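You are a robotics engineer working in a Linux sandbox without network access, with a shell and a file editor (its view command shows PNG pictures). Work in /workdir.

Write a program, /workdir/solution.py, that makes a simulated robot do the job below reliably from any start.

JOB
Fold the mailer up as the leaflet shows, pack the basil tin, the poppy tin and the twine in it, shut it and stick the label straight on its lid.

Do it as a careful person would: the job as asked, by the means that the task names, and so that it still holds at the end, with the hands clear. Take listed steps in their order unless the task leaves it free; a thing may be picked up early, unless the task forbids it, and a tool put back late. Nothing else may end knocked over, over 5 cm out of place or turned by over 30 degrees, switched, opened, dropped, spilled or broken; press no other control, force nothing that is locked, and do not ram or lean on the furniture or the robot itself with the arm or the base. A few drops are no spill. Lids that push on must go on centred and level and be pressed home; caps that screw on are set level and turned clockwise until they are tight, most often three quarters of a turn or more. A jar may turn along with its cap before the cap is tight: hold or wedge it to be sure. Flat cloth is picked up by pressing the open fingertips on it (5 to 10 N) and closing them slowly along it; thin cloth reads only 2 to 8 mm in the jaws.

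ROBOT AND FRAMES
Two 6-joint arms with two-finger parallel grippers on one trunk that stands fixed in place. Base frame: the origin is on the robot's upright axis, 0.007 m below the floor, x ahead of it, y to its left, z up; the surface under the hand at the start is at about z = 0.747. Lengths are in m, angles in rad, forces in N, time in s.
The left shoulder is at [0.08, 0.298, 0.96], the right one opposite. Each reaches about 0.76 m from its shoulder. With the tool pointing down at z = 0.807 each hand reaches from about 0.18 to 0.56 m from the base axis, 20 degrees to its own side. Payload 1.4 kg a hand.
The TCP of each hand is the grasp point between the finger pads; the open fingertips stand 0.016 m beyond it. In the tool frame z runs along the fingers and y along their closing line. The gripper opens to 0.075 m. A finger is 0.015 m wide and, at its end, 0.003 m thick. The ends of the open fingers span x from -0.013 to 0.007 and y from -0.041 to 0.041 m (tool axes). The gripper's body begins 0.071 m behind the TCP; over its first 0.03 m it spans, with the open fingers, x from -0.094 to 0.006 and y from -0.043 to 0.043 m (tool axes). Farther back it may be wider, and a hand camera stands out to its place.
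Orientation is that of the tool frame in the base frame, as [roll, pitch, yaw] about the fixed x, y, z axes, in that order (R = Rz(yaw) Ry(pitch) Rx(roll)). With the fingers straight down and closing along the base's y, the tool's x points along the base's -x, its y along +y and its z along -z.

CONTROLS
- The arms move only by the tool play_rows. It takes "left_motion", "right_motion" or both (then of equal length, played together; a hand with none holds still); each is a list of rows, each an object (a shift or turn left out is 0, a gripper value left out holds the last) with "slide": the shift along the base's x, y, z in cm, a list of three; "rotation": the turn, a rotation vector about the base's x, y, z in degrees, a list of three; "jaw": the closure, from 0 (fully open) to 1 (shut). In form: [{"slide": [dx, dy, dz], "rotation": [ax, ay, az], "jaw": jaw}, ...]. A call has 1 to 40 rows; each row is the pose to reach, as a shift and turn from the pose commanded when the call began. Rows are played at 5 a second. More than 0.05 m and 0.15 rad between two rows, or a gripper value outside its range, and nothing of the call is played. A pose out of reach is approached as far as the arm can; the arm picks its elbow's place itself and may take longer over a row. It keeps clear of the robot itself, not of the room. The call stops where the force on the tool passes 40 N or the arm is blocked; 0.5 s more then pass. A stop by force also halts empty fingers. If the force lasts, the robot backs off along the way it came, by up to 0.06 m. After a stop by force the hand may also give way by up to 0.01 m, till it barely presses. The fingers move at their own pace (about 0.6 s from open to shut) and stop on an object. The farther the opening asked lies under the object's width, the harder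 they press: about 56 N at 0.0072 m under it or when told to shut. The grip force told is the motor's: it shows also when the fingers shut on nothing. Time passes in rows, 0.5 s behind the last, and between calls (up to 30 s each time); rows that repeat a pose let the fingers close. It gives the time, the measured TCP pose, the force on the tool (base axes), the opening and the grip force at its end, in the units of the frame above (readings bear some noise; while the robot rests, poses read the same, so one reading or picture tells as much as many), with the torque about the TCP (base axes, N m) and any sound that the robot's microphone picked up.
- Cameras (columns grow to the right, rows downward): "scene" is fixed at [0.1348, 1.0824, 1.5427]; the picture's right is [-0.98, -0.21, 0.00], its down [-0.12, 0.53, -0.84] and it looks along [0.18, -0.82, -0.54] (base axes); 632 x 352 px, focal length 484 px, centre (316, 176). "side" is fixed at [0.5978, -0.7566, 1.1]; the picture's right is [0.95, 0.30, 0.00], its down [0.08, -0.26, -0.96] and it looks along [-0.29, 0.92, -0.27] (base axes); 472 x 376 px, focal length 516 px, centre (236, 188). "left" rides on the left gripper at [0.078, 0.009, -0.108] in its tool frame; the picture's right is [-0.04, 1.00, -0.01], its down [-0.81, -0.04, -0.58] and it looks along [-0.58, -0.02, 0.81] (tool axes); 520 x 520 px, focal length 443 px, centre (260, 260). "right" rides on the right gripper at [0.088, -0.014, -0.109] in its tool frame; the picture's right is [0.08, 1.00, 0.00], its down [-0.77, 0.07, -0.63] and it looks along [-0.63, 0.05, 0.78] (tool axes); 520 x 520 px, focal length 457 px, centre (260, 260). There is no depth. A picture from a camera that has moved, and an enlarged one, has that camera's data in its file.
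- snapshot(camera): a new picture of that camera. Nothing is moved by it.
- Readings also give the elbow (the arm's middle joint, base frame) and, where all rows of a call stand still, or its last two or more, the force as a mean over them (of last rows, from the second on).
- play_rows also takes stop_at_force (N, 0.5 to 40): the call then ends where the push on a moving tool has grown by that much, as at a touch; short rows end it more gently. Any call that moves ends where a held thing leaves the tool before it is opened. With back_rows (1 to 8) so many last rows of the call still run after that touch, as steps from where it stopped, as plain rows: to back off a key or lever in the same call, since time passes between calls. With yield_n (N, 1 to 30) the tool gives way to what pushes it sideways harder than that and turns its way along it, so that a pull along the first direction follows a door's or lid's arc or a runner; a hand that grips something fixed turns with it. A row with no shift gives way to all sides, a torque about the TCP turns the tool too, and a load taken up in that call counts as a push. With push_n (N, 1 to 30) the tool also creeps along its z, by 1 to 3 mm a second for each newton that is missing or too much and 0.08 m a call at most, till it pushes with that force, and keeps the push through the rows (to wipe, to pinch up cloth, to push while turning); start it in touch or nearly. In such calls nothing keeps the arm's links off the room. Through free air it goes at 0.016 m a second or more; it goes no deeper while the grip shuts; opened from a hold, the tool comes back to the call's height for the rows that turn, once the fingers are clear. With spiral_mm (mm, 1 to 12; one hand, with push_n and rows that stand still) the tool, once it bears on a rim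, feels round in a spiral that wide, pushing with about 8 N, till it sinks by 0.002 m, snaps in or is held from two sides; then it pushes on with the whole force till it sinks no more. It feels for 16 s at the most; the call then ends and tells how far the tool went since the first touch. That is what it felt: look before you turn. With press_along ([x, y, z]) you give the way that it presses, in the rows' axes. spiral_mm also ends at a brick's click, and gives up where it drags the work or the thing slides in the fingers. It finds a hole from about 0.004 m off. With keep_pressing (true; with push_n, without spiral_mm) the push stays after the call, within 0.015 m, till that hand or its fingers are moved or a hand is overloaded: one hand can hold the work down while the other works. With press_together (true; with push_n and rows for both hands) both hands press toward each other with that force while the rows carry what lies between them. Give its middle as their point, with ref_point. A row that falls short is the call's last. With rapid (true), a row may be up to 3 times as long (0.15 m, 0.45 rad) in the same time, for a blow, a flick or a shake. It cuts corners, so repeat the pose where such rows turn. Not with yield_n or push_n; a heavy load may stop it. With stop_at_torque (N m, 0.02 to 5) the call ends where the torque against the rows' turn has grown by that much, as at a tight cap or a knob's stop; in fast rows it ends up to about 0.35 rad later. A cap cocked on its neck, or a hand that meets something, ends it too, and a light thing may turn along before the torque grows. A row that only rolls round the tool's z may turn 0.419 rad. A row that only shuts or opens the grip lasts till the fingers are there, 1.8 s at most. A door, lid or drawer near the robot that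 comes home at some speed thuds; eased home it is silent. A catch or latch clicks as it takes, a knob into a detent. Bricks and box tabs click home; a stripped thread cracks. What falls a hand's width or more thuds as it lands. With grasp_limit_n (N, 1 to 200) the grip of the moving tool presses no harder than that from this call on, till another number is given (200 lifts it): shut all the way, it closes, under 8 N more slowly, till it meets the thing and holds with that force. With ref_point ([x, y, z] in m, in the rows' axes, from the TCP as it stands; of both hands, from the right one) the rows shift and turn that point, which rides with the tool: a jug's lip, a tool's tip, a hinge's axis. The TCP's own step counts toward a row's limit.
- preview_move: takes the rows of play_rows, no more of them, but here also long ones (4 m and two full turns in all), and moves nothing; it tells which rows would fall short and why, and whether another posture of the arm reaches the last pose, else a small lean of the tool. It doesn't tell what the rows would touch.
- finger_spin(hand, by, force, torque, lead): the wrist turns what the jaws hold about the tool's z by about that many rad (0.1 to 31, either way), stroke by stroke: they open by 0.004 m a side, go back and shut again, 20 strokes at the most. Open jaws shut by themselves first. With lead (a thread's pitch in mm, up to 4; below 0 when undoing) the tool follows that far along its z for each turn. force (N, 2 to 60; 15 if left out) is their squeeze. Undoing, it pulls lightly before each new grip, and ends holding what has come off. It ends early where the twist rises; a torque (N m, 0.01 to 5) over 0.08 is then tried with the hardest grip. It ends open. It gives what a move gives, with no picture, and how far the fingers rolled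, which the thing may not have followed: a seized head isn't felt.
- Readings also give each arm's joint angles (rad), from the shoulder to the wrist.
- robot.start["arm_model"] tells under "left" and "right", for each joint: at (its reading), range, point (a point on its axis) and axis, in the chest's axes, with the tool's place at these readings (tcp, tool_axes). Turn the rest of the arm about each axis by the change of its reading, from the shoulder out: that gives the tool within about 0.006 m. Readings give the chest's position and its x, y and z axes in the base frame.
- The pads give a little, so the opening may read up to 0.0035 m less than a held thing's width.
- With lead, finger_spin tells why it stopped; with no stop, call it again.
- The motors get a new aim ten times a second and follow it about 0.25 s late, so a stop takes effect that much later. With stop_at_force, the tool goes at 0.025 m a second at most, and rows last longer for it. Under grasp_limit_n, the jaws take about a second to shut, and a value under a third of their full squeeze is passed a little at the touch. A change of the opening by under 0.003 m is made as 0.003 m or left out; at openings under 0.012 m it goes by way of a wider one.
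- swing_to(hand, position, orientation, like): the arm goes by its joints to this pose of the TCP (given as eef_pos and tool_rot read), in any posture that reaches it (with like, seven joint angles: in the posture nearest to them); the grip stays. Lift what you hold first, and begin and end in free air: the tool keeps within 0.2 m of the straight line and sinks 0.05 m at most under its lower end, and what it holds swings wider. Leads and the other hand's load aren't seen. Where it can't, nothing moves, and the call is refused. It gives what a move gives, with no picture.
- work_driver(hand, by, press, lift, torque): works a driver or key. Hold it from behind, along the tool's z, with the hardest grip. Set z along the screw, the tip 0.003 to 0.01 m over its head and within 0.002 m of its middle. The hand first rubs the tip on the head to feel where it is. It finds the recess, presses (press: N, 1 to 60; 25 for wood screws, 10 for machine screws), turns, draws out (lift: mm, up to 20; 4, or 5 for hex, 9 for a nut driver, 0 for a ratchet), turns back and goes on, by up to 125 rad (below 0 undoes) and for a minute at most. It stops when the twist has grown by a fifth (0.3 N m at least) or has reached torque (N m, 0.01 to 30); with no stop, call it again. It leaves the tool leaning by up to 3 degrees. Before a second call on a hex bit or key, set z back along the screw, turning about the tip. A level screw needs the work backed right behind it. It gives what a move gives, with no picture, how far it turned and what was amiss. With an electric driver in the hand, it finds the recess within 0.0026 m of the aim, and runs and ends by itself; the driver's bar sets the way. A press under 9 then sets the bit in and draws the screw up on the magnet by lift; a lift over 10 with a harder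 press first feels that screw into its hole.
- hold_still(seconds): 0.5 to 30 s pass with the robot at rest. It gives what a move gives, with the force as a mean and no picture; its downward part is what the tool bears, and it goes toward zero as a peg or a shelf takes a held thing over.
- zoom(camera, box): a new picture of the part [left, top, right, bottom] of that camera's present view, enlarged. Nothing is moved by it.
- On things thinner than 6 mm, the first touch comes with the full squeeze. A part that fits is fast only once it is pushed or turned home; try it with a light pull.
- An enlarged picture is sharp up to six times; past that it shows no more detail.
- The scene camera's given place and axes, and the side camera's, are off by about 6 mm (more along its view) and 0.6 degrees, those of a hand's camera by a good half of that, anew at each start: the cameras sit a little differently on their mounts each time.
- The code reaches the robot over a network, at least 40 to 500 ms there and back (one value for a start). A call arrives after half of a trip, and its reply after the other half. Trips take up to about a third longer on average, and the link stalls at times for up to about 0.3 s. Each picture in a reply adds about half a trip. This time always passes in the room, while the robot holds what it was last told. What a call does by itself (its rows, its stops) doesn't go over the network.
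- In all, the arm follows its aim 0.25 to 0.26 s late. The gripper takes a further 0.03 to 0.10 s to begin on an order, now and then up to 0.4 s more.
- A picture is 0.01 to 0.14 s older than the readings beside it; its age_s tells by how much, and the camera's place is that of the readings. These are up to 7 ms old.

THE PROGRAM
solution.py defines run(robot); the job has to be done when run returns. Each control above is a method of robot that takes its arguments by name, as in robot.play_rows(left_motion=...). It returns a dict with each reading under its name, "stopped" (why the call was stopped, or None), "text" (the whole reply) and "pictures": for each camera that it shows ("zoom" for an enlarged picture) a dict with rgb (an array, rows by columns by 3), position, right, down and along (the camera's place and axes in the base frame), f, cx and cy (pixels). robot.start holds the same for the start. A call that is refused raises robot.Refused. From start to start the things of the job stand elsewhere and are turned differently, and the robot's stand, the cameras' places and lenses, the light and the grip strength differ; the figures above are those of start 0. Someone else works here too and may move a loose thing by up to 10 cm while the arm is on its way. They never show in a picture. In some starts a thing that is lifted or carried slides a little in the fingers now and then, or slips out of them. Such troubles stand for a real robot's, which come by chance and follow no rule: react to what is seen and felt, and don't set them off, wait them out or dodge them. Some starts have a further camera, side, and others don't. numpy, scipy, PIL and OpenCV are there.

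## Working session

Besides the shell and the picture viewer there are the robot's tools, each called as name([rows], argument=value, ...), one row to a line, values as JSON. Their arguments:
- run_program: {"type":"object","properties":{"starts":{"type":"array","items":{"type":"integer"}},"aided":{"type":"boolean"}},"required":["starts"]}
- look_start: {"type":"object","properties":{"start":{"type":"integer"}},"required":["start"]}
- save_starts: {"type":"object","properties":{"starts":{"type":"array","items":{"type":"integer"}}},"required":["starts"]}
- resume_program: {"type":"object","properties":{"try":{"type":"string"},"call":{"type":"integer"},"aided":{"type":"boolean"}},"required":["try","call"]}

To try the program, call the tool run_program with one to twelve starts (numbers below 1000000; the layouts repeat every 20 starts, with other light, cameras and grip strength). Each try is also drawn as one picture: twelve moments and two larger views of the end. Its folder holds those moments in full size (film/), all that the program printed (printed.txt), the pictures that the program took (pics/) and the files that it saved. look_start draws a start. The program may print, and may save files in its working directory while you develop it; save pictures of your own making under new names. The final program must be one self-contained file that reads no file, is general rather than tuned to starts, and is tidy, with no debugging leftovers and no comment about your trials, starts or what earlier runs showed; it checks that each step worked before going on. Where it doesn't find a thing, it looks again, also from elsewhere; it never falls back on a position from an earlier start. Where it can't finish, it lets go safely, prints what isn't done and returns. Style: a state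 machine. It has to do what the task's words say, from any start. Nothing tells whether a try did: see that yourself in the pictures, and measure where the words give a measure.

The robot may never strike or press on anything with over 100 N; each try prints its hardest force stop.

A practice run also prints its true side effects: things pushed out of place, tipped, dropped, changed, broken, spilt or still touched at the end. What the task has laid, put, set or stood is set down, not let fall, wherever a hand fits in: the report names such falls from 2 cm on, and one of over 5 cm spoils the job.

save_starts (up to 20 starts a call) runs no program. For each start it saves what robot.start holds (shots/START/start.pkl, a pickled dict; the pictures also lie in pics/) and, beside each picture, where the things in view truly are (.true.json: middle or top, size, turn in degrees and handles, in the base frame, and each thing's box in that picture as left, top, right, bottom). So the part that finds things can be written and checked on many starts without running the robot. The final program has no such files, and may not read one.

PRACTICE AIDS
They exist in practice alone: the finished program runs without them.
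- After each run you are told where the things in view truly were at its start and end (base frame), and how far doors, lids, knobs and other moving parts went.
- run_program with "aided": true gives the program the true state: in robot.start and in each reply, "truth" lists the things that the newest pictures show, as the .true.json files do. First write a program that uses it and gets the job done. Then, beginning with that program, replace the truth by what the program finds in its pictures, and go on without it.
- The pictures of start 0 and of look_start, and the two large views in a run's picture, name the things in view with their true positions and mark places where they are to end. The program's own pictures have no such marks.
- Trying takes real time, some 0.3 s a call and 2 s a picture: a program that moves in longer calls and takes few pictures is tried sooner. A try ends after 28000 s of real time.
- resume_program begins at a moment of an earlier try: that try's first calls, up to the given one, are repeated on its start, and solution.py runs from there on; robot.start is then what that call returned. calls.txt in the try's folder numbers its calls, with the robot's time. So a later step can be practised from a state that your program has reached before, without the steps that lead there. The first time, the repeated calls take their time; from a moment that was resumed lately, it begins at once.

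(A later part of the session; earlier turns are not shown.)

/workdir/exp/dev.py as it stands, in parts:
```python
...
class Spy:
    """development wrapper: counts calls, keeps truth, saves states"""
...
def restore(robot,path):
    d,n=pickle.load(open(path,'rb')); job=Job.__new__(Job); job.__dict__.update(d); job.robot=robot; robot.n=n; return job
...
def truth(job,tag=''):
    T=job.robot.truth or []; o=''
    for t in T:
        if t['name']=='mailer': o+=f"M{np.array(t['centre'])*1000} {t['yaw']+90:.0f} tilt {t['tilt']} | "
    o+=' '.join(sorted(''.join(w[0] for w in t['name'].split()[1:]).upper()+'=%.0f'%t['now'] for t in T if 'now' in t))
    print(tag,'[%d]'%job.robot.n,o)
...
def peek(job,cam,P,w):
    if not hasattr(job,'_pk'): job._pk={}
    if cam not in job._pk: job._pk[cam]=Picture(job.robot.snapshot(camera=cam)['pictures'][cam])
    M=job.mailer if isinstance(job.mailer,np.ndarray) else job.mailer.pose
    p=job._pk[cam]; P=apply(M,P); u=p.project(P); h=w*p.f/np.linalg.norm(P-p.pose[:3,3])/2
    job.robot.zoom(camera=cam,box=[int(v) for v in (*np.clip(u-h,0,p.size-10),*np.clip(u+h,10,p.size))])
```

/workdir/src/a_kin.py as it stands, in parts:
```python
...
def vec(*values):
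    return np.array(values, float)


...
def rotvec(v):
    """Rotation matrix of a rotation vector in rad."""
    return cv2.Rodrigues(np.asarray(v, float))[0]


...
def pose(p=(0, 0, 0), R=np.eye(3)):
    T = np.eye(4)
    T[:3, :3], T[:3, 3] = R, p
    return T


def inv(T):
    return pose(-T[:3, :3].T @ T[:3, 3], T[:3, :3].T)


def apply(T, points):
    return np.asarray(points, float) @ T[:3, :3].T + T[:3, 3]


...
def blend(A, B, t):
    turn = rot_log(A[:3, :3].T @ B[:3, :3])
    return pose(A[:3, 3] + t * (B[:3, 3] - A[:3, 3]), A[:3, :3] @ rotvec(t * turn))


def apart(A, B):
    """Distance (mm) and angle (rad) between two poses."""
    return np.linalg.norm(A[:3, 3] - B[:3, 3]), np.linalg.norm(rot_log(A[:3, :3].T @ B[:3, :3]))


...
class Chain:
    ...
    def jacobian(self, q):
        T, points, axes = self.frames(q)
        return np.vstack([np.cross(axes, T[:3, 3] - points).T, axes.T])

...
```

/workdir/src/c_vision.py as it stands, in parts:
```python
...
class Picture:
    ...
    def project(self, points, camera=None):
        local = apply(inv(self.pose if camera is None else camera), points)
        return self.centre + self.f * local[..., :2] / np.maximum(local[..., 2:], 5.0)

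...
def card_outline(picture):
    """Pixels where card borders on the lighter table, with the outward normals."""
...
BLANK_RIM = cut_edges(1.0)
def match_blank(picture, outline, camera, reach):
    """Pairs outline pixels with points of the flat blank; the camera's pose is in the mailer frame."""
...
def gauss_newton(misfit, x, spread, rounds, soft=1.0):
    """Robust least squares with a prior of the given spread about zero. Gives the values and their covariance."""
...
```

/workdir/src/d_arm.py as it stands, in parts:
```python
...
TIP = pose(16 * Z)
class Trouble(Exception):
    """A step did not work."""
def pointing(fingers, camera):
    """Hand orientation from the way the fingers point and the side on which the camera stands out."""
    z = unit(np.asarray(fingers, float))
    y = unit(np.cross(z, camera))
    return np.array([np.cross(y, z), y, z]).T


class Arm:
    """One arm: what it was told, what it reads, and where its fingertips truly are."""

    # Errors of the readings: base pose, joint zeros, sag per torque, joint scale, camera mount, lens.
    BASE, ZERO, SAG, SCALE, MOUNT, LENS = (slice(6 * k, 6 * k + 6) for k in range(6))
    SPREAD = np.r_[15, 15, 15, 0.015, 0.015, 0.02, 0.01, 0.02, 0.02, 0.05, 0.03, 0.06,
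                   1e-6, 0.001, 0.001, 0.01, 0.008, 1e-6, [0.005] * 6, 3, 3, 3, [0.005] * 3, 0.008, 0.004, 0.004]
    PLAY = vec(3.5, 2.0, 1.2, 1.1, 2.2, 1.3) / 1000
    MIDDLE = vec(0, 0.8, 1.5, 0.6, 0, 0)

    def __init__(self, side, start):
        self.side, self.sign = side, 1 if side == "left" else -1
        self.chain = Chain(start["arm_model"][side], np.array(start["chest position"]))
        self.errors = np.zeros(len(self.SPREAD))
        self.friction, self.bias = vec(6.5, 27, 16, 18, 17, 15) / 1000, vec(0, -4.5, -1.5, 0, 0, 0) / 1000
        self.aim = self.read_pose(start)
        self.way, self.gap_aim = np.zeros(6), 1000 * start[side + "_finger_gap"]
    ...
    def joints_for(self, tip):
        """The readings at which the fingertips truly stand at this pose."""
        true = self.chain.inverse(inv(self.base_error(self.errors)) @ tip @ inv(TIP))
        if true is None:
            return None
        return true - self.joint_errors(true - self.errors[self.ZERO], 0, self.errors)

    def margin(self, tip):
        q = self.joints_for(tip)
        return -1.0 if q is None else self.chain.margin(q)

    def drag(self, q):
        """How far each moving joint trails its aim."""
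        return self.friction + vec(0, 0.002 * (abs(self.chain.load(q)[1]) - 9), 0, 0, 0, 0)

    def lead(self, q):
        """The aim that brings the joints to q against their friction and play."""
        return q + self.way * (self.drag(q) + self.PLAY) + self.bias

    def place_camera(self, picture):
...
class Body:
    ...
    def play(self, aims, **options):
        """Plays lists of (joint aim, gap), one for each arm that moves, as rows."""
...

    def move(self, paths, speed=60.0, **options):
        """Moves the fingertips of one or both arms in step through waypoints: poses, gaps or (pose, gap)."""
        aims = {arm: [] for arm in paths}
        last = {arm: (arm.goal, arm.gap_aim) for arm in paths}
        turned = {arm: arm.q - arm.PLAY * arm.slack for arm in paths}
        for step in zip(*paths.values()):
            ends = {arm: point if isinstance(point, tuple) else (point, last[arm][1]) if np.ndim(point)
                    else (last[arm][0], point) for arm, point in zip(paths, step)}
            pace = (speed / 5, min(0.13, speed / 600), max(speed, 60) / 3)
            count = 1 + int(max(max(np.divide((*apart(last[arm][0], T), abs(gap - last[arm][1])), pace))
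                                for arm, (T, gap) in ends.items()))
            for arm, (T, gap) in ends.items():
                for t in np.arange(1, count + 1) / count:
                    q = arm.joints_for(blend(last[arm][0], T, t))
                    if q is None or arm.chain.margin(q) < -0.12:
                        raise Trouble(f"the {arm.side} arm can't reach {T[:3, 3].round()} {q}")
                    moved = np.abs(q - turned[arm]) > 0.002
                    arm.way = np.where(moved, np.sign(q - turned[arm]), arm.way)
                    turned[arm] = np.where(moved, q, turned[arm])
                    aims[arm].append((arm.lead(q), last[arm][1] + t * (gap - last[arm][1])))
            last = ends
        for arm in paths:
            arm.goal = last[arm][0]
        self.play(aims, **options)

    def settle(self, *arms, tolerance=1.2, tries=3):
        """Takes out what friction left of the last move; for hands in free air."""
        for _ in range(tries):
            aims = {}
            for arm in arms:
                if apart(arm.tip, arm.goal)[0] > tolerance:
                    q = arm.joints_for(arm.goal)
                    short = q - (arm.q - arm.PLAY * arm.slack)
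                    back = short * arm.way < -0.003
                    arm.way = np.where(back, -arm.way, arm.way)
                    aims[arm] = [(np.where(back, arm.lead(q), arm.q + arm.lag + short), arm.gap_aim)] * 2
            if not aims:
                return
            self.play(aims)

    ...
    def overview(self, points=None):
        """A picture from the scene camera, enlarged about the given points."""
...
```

View /workdir/v/a.png

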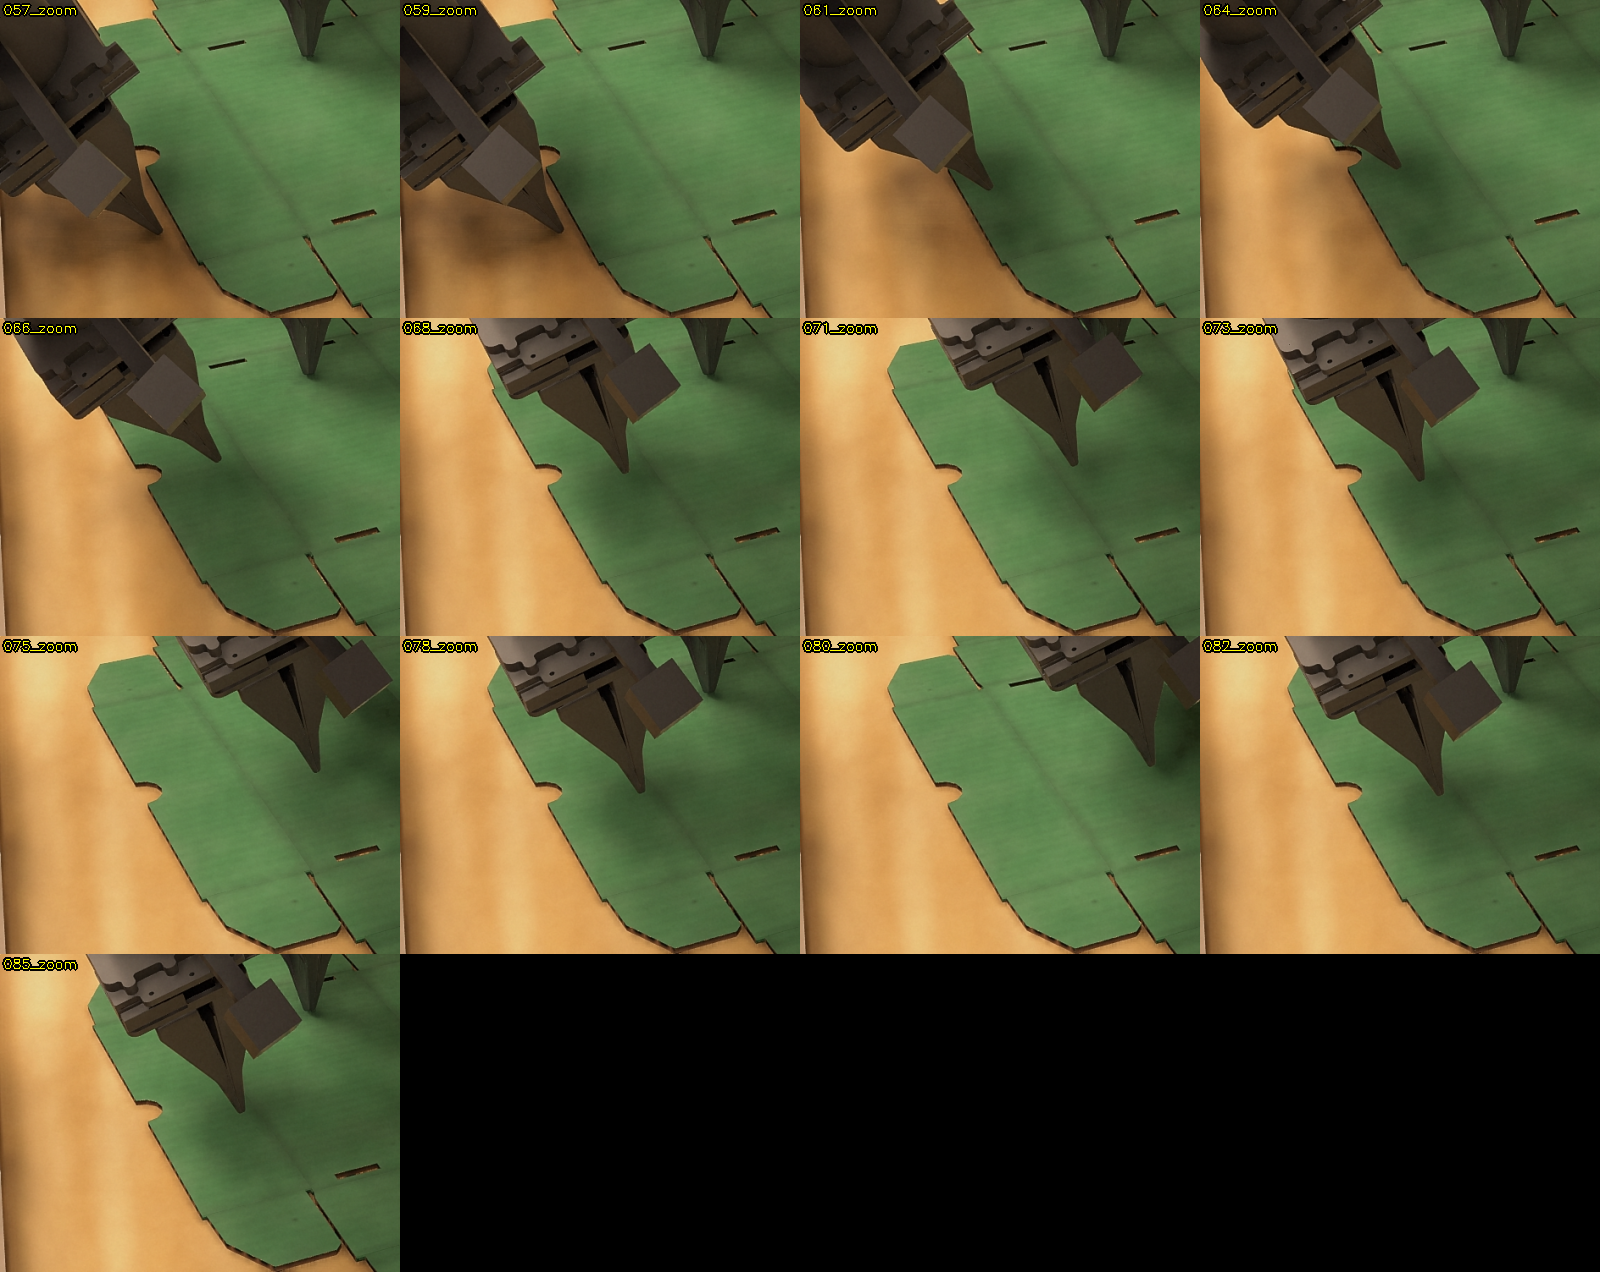

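```bash
cd /workdir && python3 - <<'EOF'
s=open('src/d_arm.py').read()
a=s.index('    def move('); b=s.index('    def settle')
s=s[:a]+'''    def move(self, paths, speed=60.0, **options):
        """Moves one or both arms in step. A waypoint gives any of: fingertip pose, gap, force to push with."""
        aims = {arm: [] for arm in paths}
        last = {arm: [arm.gap_aim, arm.push, arm.goal] for arm in paths}
        turned = {arm: arm.q - arm.PLAY * arm.slack if arm.turned is None else arm.turned for arm in paths}
        ways = {arm: arm.way for arm in paths}
        for step in zip(*paths.values()):
            ends, count = {arm: list(last[arm]) for arm in paths}, 1
            for arm, waypoint in zip(paths, step):
                for part in waypoint if isinstance(waypoint, tuple) else [waypoint]:
                    ends[arm][np.ndim(part)] = part
                (gap0, push0, T0), (gap, push, T) = last[arm], ends[arm]
                change = (*apart(T0, T), abs(gap - gap0), np.linalg.norm(push - push0))
                count = max(count, 1 + int(max(change / vec(speed / 5, min(0.13, speed / 500), 20, speed / 20))))
            for arm in paths:
                (gap0, push0, T0), (gap, push, T) = last[arm], ends[arm]
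                for t in np.arange(1, count + 1) / count:
                    q = arm.joints_for(blend(T0, T, t))
                    if q is None or arm.chain.margin(q) < -0.12:
                        raise Trouble(f"the {arm.side} arm can't reach {T[:3, 3].round()} {q}")
                    moved = np.abs(q - turned[arm]) > 0.002
                    ways[arm] = np.where(moved, np.sign(q - turned[arm]), ways[arm])
                    turned[arm] = np.where(moved, q, turned[arm])
                    aims[arm].append((arm.lead(q, ways[arm], push0 + t * (push - push0)), gap0 + t * (gap - gap0)))
            last = ends
        for arm in paths:
            (_, arm.push, arm.goal), arm.way, arm.turned = last[arm], ways[arm], turned[arm]
        self.play(aims, **options)

'''+s[b:]
s=s.replace('''    def lead(self, q):
        """The aim that brings the joints to q against their friction and play."""
        return q + self.way * (self.drag(q) + self.PLAY) + self.bias
''','''    def lead(self, q, way, push):
        """The aim that brings the joints to q against their friction and play, with the fingertips pushing."""
        J = self.chain.jacobian(q)
        torque = J.T @ np.r_[push, np.cross(TIP[2, 3] * J[3:, 5], push)] / 1000
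        return q + way * (self.drag(q) + self.PLAY) + self.bias + torque / self.STIFFNESS
''').replace("arm.lead(q), arm.q","arm.lead(q, arm.way, arm.push), arm.q").replace('''    MIDDLE =''','''    STIFFNESS = vec(80, 80, 80, 10, 10, 10)
    push, turned = np.zeros(3), None
    MIDDLE =''')
open('src/d_arm.py','w').write(s)
EOF
cat > exp/e3.py <<'EOF'
def run(robot):
    job=restore(Spy(robot),'/workdir/runs/007_start14/state_cal.pkl'); L,R=job.arms
    M=job.mailer@pose(1.7*Z)
    def P(p,f,c): return M@pose(p,pointing(f,c))
    F=lambda *f: M[:3,:3]@vec(*f)
    fl=(0,-0.5,-1); fr=(0.25,0.05,-1)
    job.move({L:[(P((10,70,120),fl,Y),0),P((10,70,20),fl,Y)],R:[(P((-114,-70,120),fr,-Y),0),P((-114,-70,20),fr,-Y)]},150)
    job.move({L:[P((10,70,1.5),fl,Y),-12*Z],R:[P((-114,-70,-1.5),fr,-Y),-1*Z]},30)
    def st(tag):
        print(tag,(inv(M)@R.tip)[:3,3],R.force,end=' '); peek(job,'side',(-80,-60,20),160); truth(job)
    st('down')
    job.move({R:[(P((-110,-70,-1.5),fr,-Y),F(4,0,-0.5))]},20); st('push')
    for a in (15,30,50):
        c,s=np.cos(np.radians(a)),np.sin(np.radians(a))
        job.move({R:[(P((-55-55*c,-70,54*s-1),fr,-Y),F(4*c,0,-4*s))]},20); st(a)
    for x in (-85,-56,-85,-35,-75,-15,-75):
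        job.move({R:[(P((x,-70,30),fr,-Y),0*Z)]},40); st(x)
    job.robot.hold_still(seconds=20); st('wait')
EOF
./mk e3
```

```text
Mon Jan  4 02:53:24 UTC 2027
```

resume_program(try="007_start14", call=40, aided=true)

```text
start 14: the program ran to its end; ended at 123 s after 28 calls; force stops 0; side effects: post mailer is still touched; picture: runs/009_start14/film.png
truly, at the start (base frame, m): mailer middle [0.384, 0.048, 0.733], turned -81.0 degrees; basil tin middle [0.427, 0.345, 0.74], turned -116.0 degrees; mailer inside top [0.388, 0.049, 0.734], turned -81.0 degrees; poppy tin middle [0.471, 0.236, 0.74], turned 139.0 degrees; twine middle [0.628, 0.292, 0.741], turned 84.0 degrees; label middle [0.534, -0.232, 0.806], turned -71.0 degrees; mailer right front ear middle [0.324, -0.086, 0.733], turned to -0.0 degrees (shut 90.0, open 0.0); mailer left inner wall middle [0.354, 0.238, 0.733], turned to 0.0 degrees (shut 90.0, open 0.0); mailer left wall top middle [0.358, 0.208, 0.733], turned to 0.0 degrees (shut 90.0, open 0.0); mailer left outer wall middle [0.363, 0.177, 0.733], turned to -0.0 degrees (shut 90.0, open 0.0); mailer right outer wall middle [0.404, -0.081, 0.733], turned to -0.0 degrees (shut 90.0, open 0.0); mailer left front ear middle [0.285, 0.158, 0.733], turned to -0.0 degrees (shut 90.0, open 0.0); mailer front wall middle [0.303, 0.035, 0.733], turned to 0.0 degrees (shut 90.0, open 0.0); mailer right wall top middle [0.409, -0.112, 0.733], turned to 0.0 degrees (shut 90.0, open 0.0); mailer right inner wall middle [0.413, -0.142, 0.733], turned to 0.0 degrees (shut 90.0, open 0.0); mailer left back ear middle [0.444, 0.183, 0.733], turned to 0.0 degrees (shut 90.0, open 0.0)
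truly, at the end (base frame, m): mailer middle [0.386, 0.048, 0.733], turned -80.0 degrees; basil tin middle [0.427, 0.345, 0.74], turned -116.0 degrees; mailer inside top [0.39, 0.048, 0.734], turned -80.0 degrees; poppy tin middle [0.471, 0.236, 0.74], turned 139.0 degrees; twine middle [0.628, 0.292, 0.741], turned 84.0 degrees; label middle [0.534, -0.232, 0.806], turned -71.0 degrees; mailer left outer wall middle [0.363, 0.177, 0.733], turned to 0.0 degrees (shut 90.0, open 0.0); mailer right front ear middle [0.329, -0.088, 0.733], turned to 0.0 degrees (shut 90.0, open 0.0); mailer front wall middle [0.306, 0.033, 0.733], turned to 0.0 degrees (shut 90.0, open 0.0); mailer left back ear middle [0.443, 0.183, 0.733], turned to 0.0 degrees (shut 90.0, open 0.0); mailer left wall top middle [0.357, 0.207, 0.733], turned to -0.0 degrees (shut 90.0, open 0.0); mailer left front ear middle [0.285, 0.155, 0.733], turned to 0.0 degrees (shut 90.0, open 0.0); mailer back wall middle [0.466, 0.062, 0.733], turned to 0.0 degrees (shut 90.0, open 0.0); mailer right outer wall middle [0.409, -0.081, 0.733], turned to 0.0 degrees (shut 90.0, open 0.0); mailer left inner wall middle [0.352, 0.237, 0.733], turned to -0.0 degrees (shut 90.0, open 0.0); mailer right wall top middle [0.415, -0.112, 0.733], turned to -0.0 degrees (shut 90.0, open 0.0)
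truly, parts that move: mailer right front ear turns from 90 (shut) to 0 (open) degrees: -0 at the start, -0 to -0 on the way, 0 at the end; mailer left inner wall turns from 90 (shut) to 0 (open) degrees: 0 at the start, 0 to 0 on the way, -0 at the end; mailer left wall top turns from 90 (shut) to 0 (open) degrees: 0 at the start, 0 to 0 on the way, -0 at the end; mailer left outer wall turns from 90 (shut) to 0 (open) degrees: -0 at the start, -0 to -0 on the way, 0 at the end; mailer right outer wall turns from 90 (shut) to 0 (open) degrees: -0 at the start, -0 to -0 on the way, 0 at the end; mailer left front ear turns from 90 (shut) to 0 (open) degrees: -0 at the start, -0 to -0 on the way, 0 at the end; mailer front wall turns from 90 (shut) to 0 (open) degrees: 0 at the start, 0 to 0 on the way, 0 at the end; mailer right wall top turns from 90 (shut) to 0 (open) degrees: 0 at the start, 0 to 0 on the way, -0 at the end
down [-116.3  -72.8   -0.8] [ 0.7 -1.2  4.4]  [44] M[384.  48. 733.] 9 tilt 0 | BW=0 FW=0 LBE=0 LFE=0 LIW=-0 LOW=0 LWT=-0 RFE=0 ROW=0 RWT=-0
push [-103.5  -70.2    2.3] [-1.9 -1.8  1.8]  [46] M[386.  48. 733.] 10 tilt 0 | BW=0 FW=-0 LBE=0 LFE=0 LIW=-0 LOW=0 LWT=-0 RFE=0 ROW=0 RWT=0
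15 [-82.7 -60.6  24.1] [ 0.3  0.4 -1.4]  [48] M[386.  48. 733.] 10 tilt 0 | BW=0 FW=0 LBE=0 LFE=0 LIW=-0 LOW=0 LWT=-0 RFE=0 ROW=0 RWT=0
30 [-84.3 -63.1  31.5] [-0.2  0.8 -2.2]  [50] M[386.  48. 733.] 10 tilt 0 | BW=0 FW=0 LBE=0 LFE=0 LIW=-0 LOW=0 LWT=-0 RFE=0 ROW=0 RWT=0
50 [-79.7 -64.2  40.9] [-0.8  0.6 -2.1]  [52] M[386.  48. 733.] 10 tilt 0 | BW=0 FW=0 LBE=0 LFE=0 LIW=-0 LOW=0 LWT=-0 RFE=0 ROW=0 RWT=0
-85 [-82.1 -65.9  31. ] [-2.3 -2.2  0.9]  [54] M[386.  48. 733.] 10 tilt 0 | BW=0 FW=0 LBE=0 LFE=0 LIW=-0 LOW=0 LWT=-0 RFE=0 ROW=0 RWT=0
-56 [-57.3 -68.8  29.6] [-3.  -3.2  0.4]  [56] M[386.  48. 733.] 10 tilt 0 | BW=0 FW=0 LBE=0 LFE=0 LIW=-0 LOW=0 LWT=-0 RFE=0 ROW=0 RWT=0
-85 [-85.5 -70.8  30.3] [ 1.7  2.1 -0.9]  [58] M[386.  48. 733.] 10 tilt 0 | BW=0 FW=0 LBE=0 LFE=0 LIW=-0 LOW=0 LWT=-0 RFE=0 ROW=0 RWT=0
-35 [-34.7 -68.3  29.7] [-2.4 -2.7  0.4]  [60] M[386.  48. 733.] 10 tilt 0 | BW=0 FW=0 LBE=0 LFE=0 LIW=-0 LOW=0 LWT=-0 RFE=0 ROW=0 RWT=0
-75 [-76.3 -71.4  29.5] [ 1.8  2.2 -0.7]  [62] M[386.  48. 733.] 10 tilt 0 | BW=0 FW=0 LBE=0 LFE=0 LIW=-0 LOW=0 LWT=-0 RFE=0 ROW=0 RWT=0
-15 [-30.8 -69.1  32.1] [-8.2 -5.7  5.5]  [64] M[386.  48. 733.] 10 tilt 0 | BW=0 FW=0 LBE=0 LFE=0 LIW=-0 LOW=0 LWT=-0 RFE=0 ROW=0 RWT=0
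-75 [-76.1 -71.3  29.7] [ 2.6  1.9 -1.9]  [66] M[386.  48. 733.] 10 tilt 0 | BW=0 FW=0 LBE=0 LFE=0 LIW=-0 LOW=0 LWT=-0 RFE=0 ROW=0 RWT=0
wait [-76.1 -71.3  29.7] [ 2.6  1.9 -1.9]  [68] M[386.  48. 733.] 10 tilt 0 | BW=0 FW=0 LBE=0 LFE=0 LIW=-0 LOW=0 LWT=-0 RFE=0 ROW=0 RWT=-0
```

```bash
cd /workdir && ./last 5 320
```

```text
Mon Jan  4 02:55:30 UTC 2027
runs/009_start14
```

View /workdir/v/a.png

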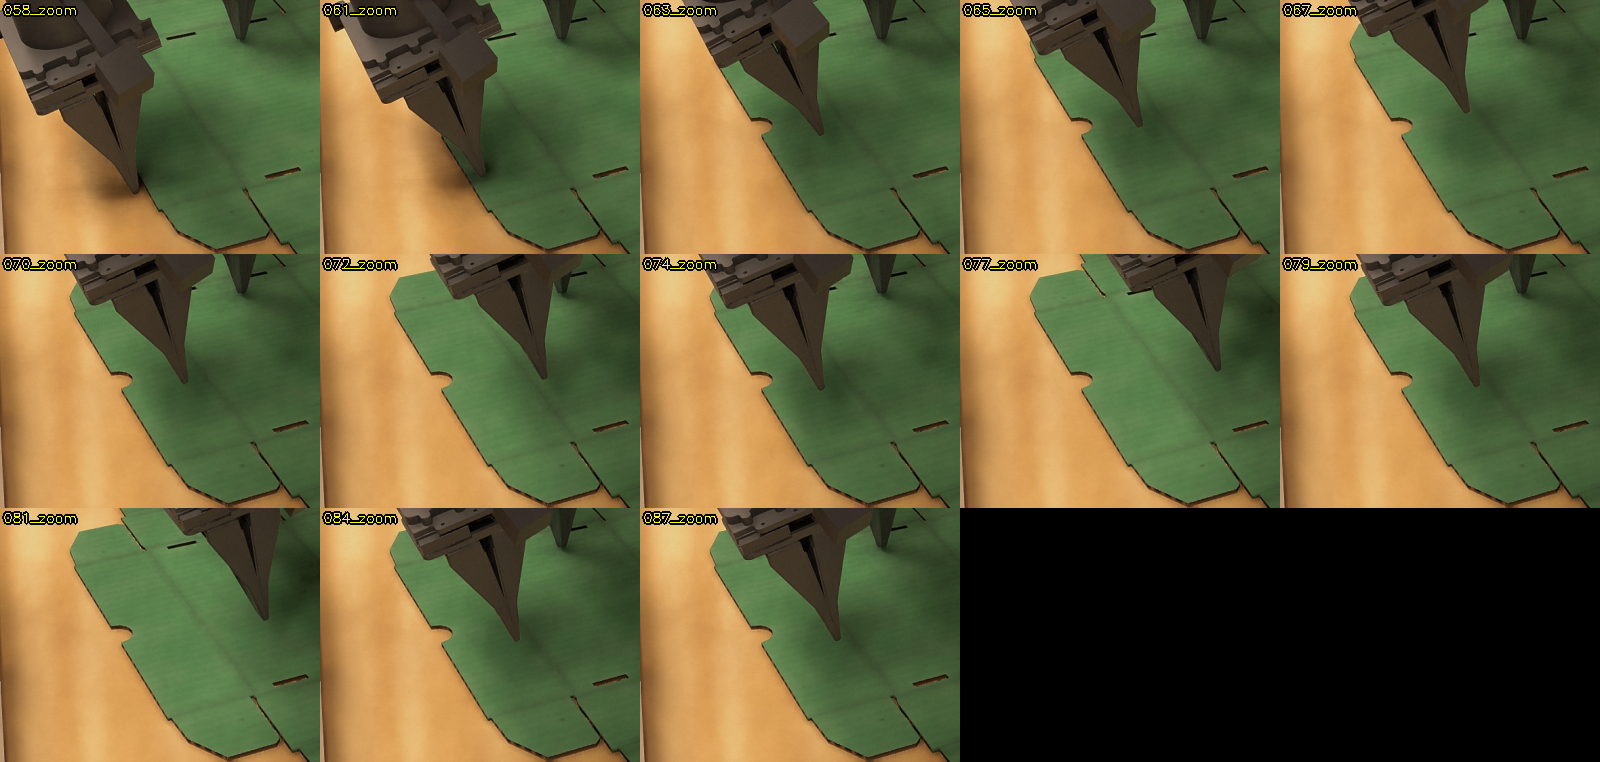

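```bash
cd /workdir && cat >> exp/dev.py <<'EOF'
def reflat(job):
    p=job.overview(apply(job.mailer,1.1*BLANK_RIM[0])); o=card_outline(p); v=np.zeros(3)
    lv=lambda v: job.mailer@pose((v[0],v[1],0),rotvec(v[2]*Z))
    for reach in (30,15,8,4):
        P,uv,n=match_blank(p,o,inv(lv(v))@p.pose,reach)
        v,_=gauss_newton(lambda v:np.sum((p.project(apply(lv(v),P))-uv)*n,1)/(reach/4),v,vec(20,20,.2),2,0.5)
    job.mailer=lv(v)
EOF
cat > exp/e3.py <<'EOF'
def run(robot):
    job=restore(Spy(robot),'/workdir/runs/007_start14/state_cal.pkl'); L,R=job.arms
    M=job.mailer@pose(1.7*Z)
    def P(p,f,c,off=0): return M@pose(p,pointing(f,c))@pose((0,-off,0))
    F=lambda *f: M[:3,:3]@vec(*f)
    fr=(0,0.2,-1)
    job.move({R:[(P((0,-40,120),fr,-Y),75),P((0,-40,20),fr,-Y)],L:[(P((0,225,120),-Z,-X),0),P((0,225,30),-Z,-X)]},150)
    job.move({R:[P((0,-40,1.5),fr,-Y),-12*Z]},30)
    for tilt,gap,off in ((0,50,25),(20,50,25),(40,50,25),(55,50,25),(25,0,-1.5),(45,0,-1.5)):
        f=(0,-np.tan(np.radians(tilt)),-1)
        def st(tag):
            print(tilt,gap,tag,apply(inv(M)@L.tip,(0,off,0)),L.force,end=' ')
        job.move({L:[(P((0,223,25),f,-X,off),gap),P((0,223,10),f,-X,off)]},100)
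        job.move({L:[P((0,223,-1.5),f,-X,off),-2*Z]},30); st('down')
        job.move({L:[(P((0,219,-1.5),f,-X,off),F(0,-5,-2))],R:[F(0,3,-12)]},20); st('push'); peek(job,'scene',(0,215,10),120)
        job.move({L:[(P((0,218,14),f,-X,off),F(0,-4,-0.5))]},20); st('lift'); peek(job,'scene',(0,215,10),120); print(); truth(job)
        job.move({L:[(P((0,235,14),f,-X,off),0*Z),P((0,235,40),f,-X,off)],R:[-12*Z]*2},60); reflat(job); M=job.mailer@pose(1.7*Z); truth(job)
EOF
./mk e3
```

```text
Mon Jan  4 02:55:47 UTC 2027
```

resume_program(try="007_start14", call=40, aided=true)

```text
start 14: the program ran to its end; ended at 132 s after 51 calls; force stops 0; side effects: post mailer is still touched; picture: runs/010_start14/film.png
truly, at the start (base frame, m): mailer middle [0.384, 0.048, 0.733], turned -81.0 degrees; basil tin middle [0.427, 0.345, 0.74], turned -116.0 degrees; mailer inside top [0.388, 0.049, 0.734], turned -81.0 degrees; poppy tin middle [0.471, 0.236, 0.74], turned 139.0 degrees; twine middle [0.628, 0.292, 0.741], turned 84.0 degrees; label middle [0.534, -0.232, 0.806], turned -71.0 degrees; mailer right front ear middle [0.324, -0.086, 0.733], turned to -0.0 degrees (shut 90.0, open 0.0); mailer left inner wall middle [0.354, 0.238, 0.733], turned to 0.0 degrees (shut 90.0, open 0.0); mailer left wall top middle [0.358, 0.208, 0.733], turned to 0.0 degrees (shut 90.0, open 0.0); mailer left outer wall middle [0.363, 0.177, 0.733], turned to -0.0 degrees (shut 90.0, open 0.0); mailer right outer wall middle [0.404, -0.081, 0.733], turned to -0.0 degrees (shut 90.0, open 0.0); mailer left front ear middle [0.285, 0.158, 0.733], turned to -0.0 degrees (shut 90.0, open 0.0); mailer front wall middle [0.303, 0.035, 0.733], turned to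 0.0 degrees (shut 90.0, open 0.0); mailer right wall top middle [0.409, -0.112, 0.733], turned to 0.0 degrees (shut 90.0, open 0.0); mailer right inner wall middle [0.413, -0.142, 0.733], turned to 0.0 degrees (shut 90.0, open 0.0); mailer left back ear middle [0.444, 0.183, 0.733], turned to 0.0 degrees (shut 90.0, open 0.0)
truly, at the end (base frame, m): mailer middle [0.384, 0.048, 0.733], turned -81.0 degrees; basil tin middle [0.427, 0.345, 0.74], turned -116.0 degrees; mailer inside top [0.388, 0.049, 0.734], turned -81.0 degrees; poppy tin middle [0.471, 0.236, 0.74], turned 139.0 degrees; twine middle [0.628, 0.292, 0.741], turned 84.0 degrees; label middle [0.534, -0.232, 0.806], turned -71.0 degrees; mailer left inner wall middle [0.354, 0.238, 0.734], turned to 1.0 degrees (shut 90.0, open 0.0); mailer front wall middle [0.304, 0.035, 0.733], turned to 0.0 degrees (shut 90.0, open 0.0); mailer right outer wall middle [0.404, -0.081, 0.733], turned to 0.0 degrees (shut 90.0, open 0.0); mailer back wall middle [0.465, 0.061, 0.733], turned to 0.0 degrees (shut 90.0, open 0.0); mailer left wall top middle [0.359, 0.208, 0.733], turned to 0.8 degrees (shut 90.0, open 0.0); mailer right front ear middle [0.324, -0.086, 0.733], turned to 0.0 degrees (shut 90.0, open 0.0); mailer right back ear middle [0.482, -0.061, 0.733], turned to 0.0 degrees (shut 90.0, open 0.0); mailer right wall top middle [0.409, -0.112, 0.733], turned to -0.0 degrees (shut 90.0, open 0.0); mailer left outer wall middle [0.363, 0.178, 0.733], turned to 0.1 degrees (shut 90.0, open 0.0); mailer left back ear middle [0.444, 0.183, 0.733], turned to 0.0 degrees (shut 90.0, open 0.0)
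truly, parts that move: mailer right front ear turns from 90 (shut) to 0 (open) degrees: -0 at the start, -0 to -0 on the way, 0 at the end; mailer left inner wall turns from 90 (shut) to 0 (open) degrees: 0 at the start, 0 to 3.4 on the way, 1 at the end; mailer left wall top turns from 90 (shut) to 0 (open) degrees: 0 at the start, 0 to 3.8 on the way, 0.8 at the end; mailer left outer wall turns from 90 (shut) to 0 (open) degrees: -0 at the start, -0 to 4.1 on the way, 0.1 at the end; mailer right outer wall turns from 90 (shut) to 0 (open) degrees: -0 at the start, -0 to -0 on the way, 0 at the end; mailer left front ear turns from 90 (shut) to 0 (open) degrees: -0 at the start, -0 to -0 on the way, -0 at the end; mailer front wall turns from 90 (shut) to 0 (open) degrees: 0 at the start, 0 to 0 on the way, 0 at the end; mailer right wall top turns from 90 (shut) to 0 (open) degrees: 0 at the start, 0 to 0 on the way, -0 at the end
0 50 down [ -2.8 223.2   0.3] [0.2 1.  4.9] 0 50 push [ -2.4 217.7   0.2] [-3.5  6.5  3.5] 0 50 lift [  4.9 198.2  15.3] [-0.1  1.  -1.3] 
 [49] M[384.  48. 733.] 9 tilt 0 | BW=0 FW=-0 LBE=0 LFE=-0 LIW=0 LOW=0 LWT=-0 RBE=0 RFE=0 ROW=0
 [51] M[384.  48. 733.] 9 tilt 0 | BW=0 FW=-0 LFE=-0 LIW=0 LOW=0 LWT=-0 RBE=0 RFE=0 ROW=0 RWT=-0
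20 50 down [ -3.2 224.   -1.5] [0.  0.6 4.1] 20 50 push [ -2.8 218.8  -1.3] [0.1 6.5 5.5] 20 50 lift [ -3.7 218.1  13.8] [-1.   4.7 -3.1] 
 [57] M[384.  48. 733.] 9 tilt 0 | BW=0 FW=-0 LBE=0 LFE=-0 LIW=3 LOW=4 LWT=4 RBE=0 RFE=0 ROW=0
 [59] M[384.  48. 733.] 9 tilt 0 | BW=0 FW=-0 LBE=0 LIW=1 LOW=0 LWT=1 RBE=0 RFE=0 ROW=0 RWT=-0
40 50 down [ -1.3 223.   -1. ] [0.7 1.1 6.8] 40 50 push [ -1.7 219.7   0. ] [ 0.9  8.2 -0.1] 40 50 lift [ -2.7 218.9  13. ] [-1.9  6.  -1.6] 
 [65] M[384.  48. 733.] 9 tilt 0 | BW=0 FW=-0 LFE=-0 LIW=3 LOW=4 LWT=4 RBE=0 RFE=0 ROW=0 RWT=-0
 [67] M[384.  48. 733.] 9 tilt 0 | BW=0 FW=-0 LBE=0 LIW=1 LOW=0 LWT=1 RBE=0 RFE=0 ROW=0 RWT=-0
55 50 down [ -0.7 222.3  -0.5] [-3.2 -1.6  4.8] 55 50 push [ -1.5 220.6   0.2] [0.  7.8 0.8] 55 50 lift [ -4.5 208.3  17.9] [ 1.9  2.2 -1.6] 
 [73] M[384.  48. 733.] 9 tilt 0 | BW=0 FW=-0 LFE=-0 LIW=1 LOW=-0 LWT=0 RBE=0 RFE=0 ROW=0 RWT=-0
 [75] M[384.  48. 733.] 9 tilt 0 | BW=0 FW=-0 LBE=0 LIW=1 LOW=-0 LWT=0 RBE=0 RFE=0 ROW=0 RWT=-0
25 0 down [ -3.5 221.9  -1.6] [-0.2  1.3  6.5] 25 0 push [ -3.7 220.3  -1.2] [-0.2  7.9  6.3] 25 0 lift [ -4.5 219.4  13.1] [-0.7  4.6 -2.4] 
 [81] M[384.  48. 733.] 9 tilt 0 | BW=0 FW=0 LFE=-0 LIW=3 LOW=4 LWT=3 RBE=0 RFE=0 ROW=0 RWT=-0
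 [83] M[384.  48. 733.] 9 tilt 0 | BW=0 FW=0 LBE=0 LIW=1 LOW=0 LWT=1 RBE=0 RFE=0 ROW=0 RWT=-0
45 0 down [  0.  222.7  -0.5] [-1.8  1.2  4.4] 45 0 push [  0.  220.7   0.1] [0.5 7.5 1.6] 45 0 lift [ -4.1 210.8  17.4] [ 3.   1.3 -2.2] 
 [89] M[384.  48. 733.] 9 tilt 0 | BW=0 FW=0 LFE=-0 LIW=1 LOW=0 LWT=1 RBE=0 RFE=0 ROW=0 RWT=-0
 [91] M[384.  48. 733.] 9 tilt 0 | BW=0 FW=0 LBE=0 LIW=1 LOW=0 LWT=1 RBE=0 RFE=0 ROW=0 RWT=-0
```

```bash
cd /workdir && ./last 6 300
```

```text
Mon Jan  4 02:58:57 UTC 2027
runs/010_start14
```

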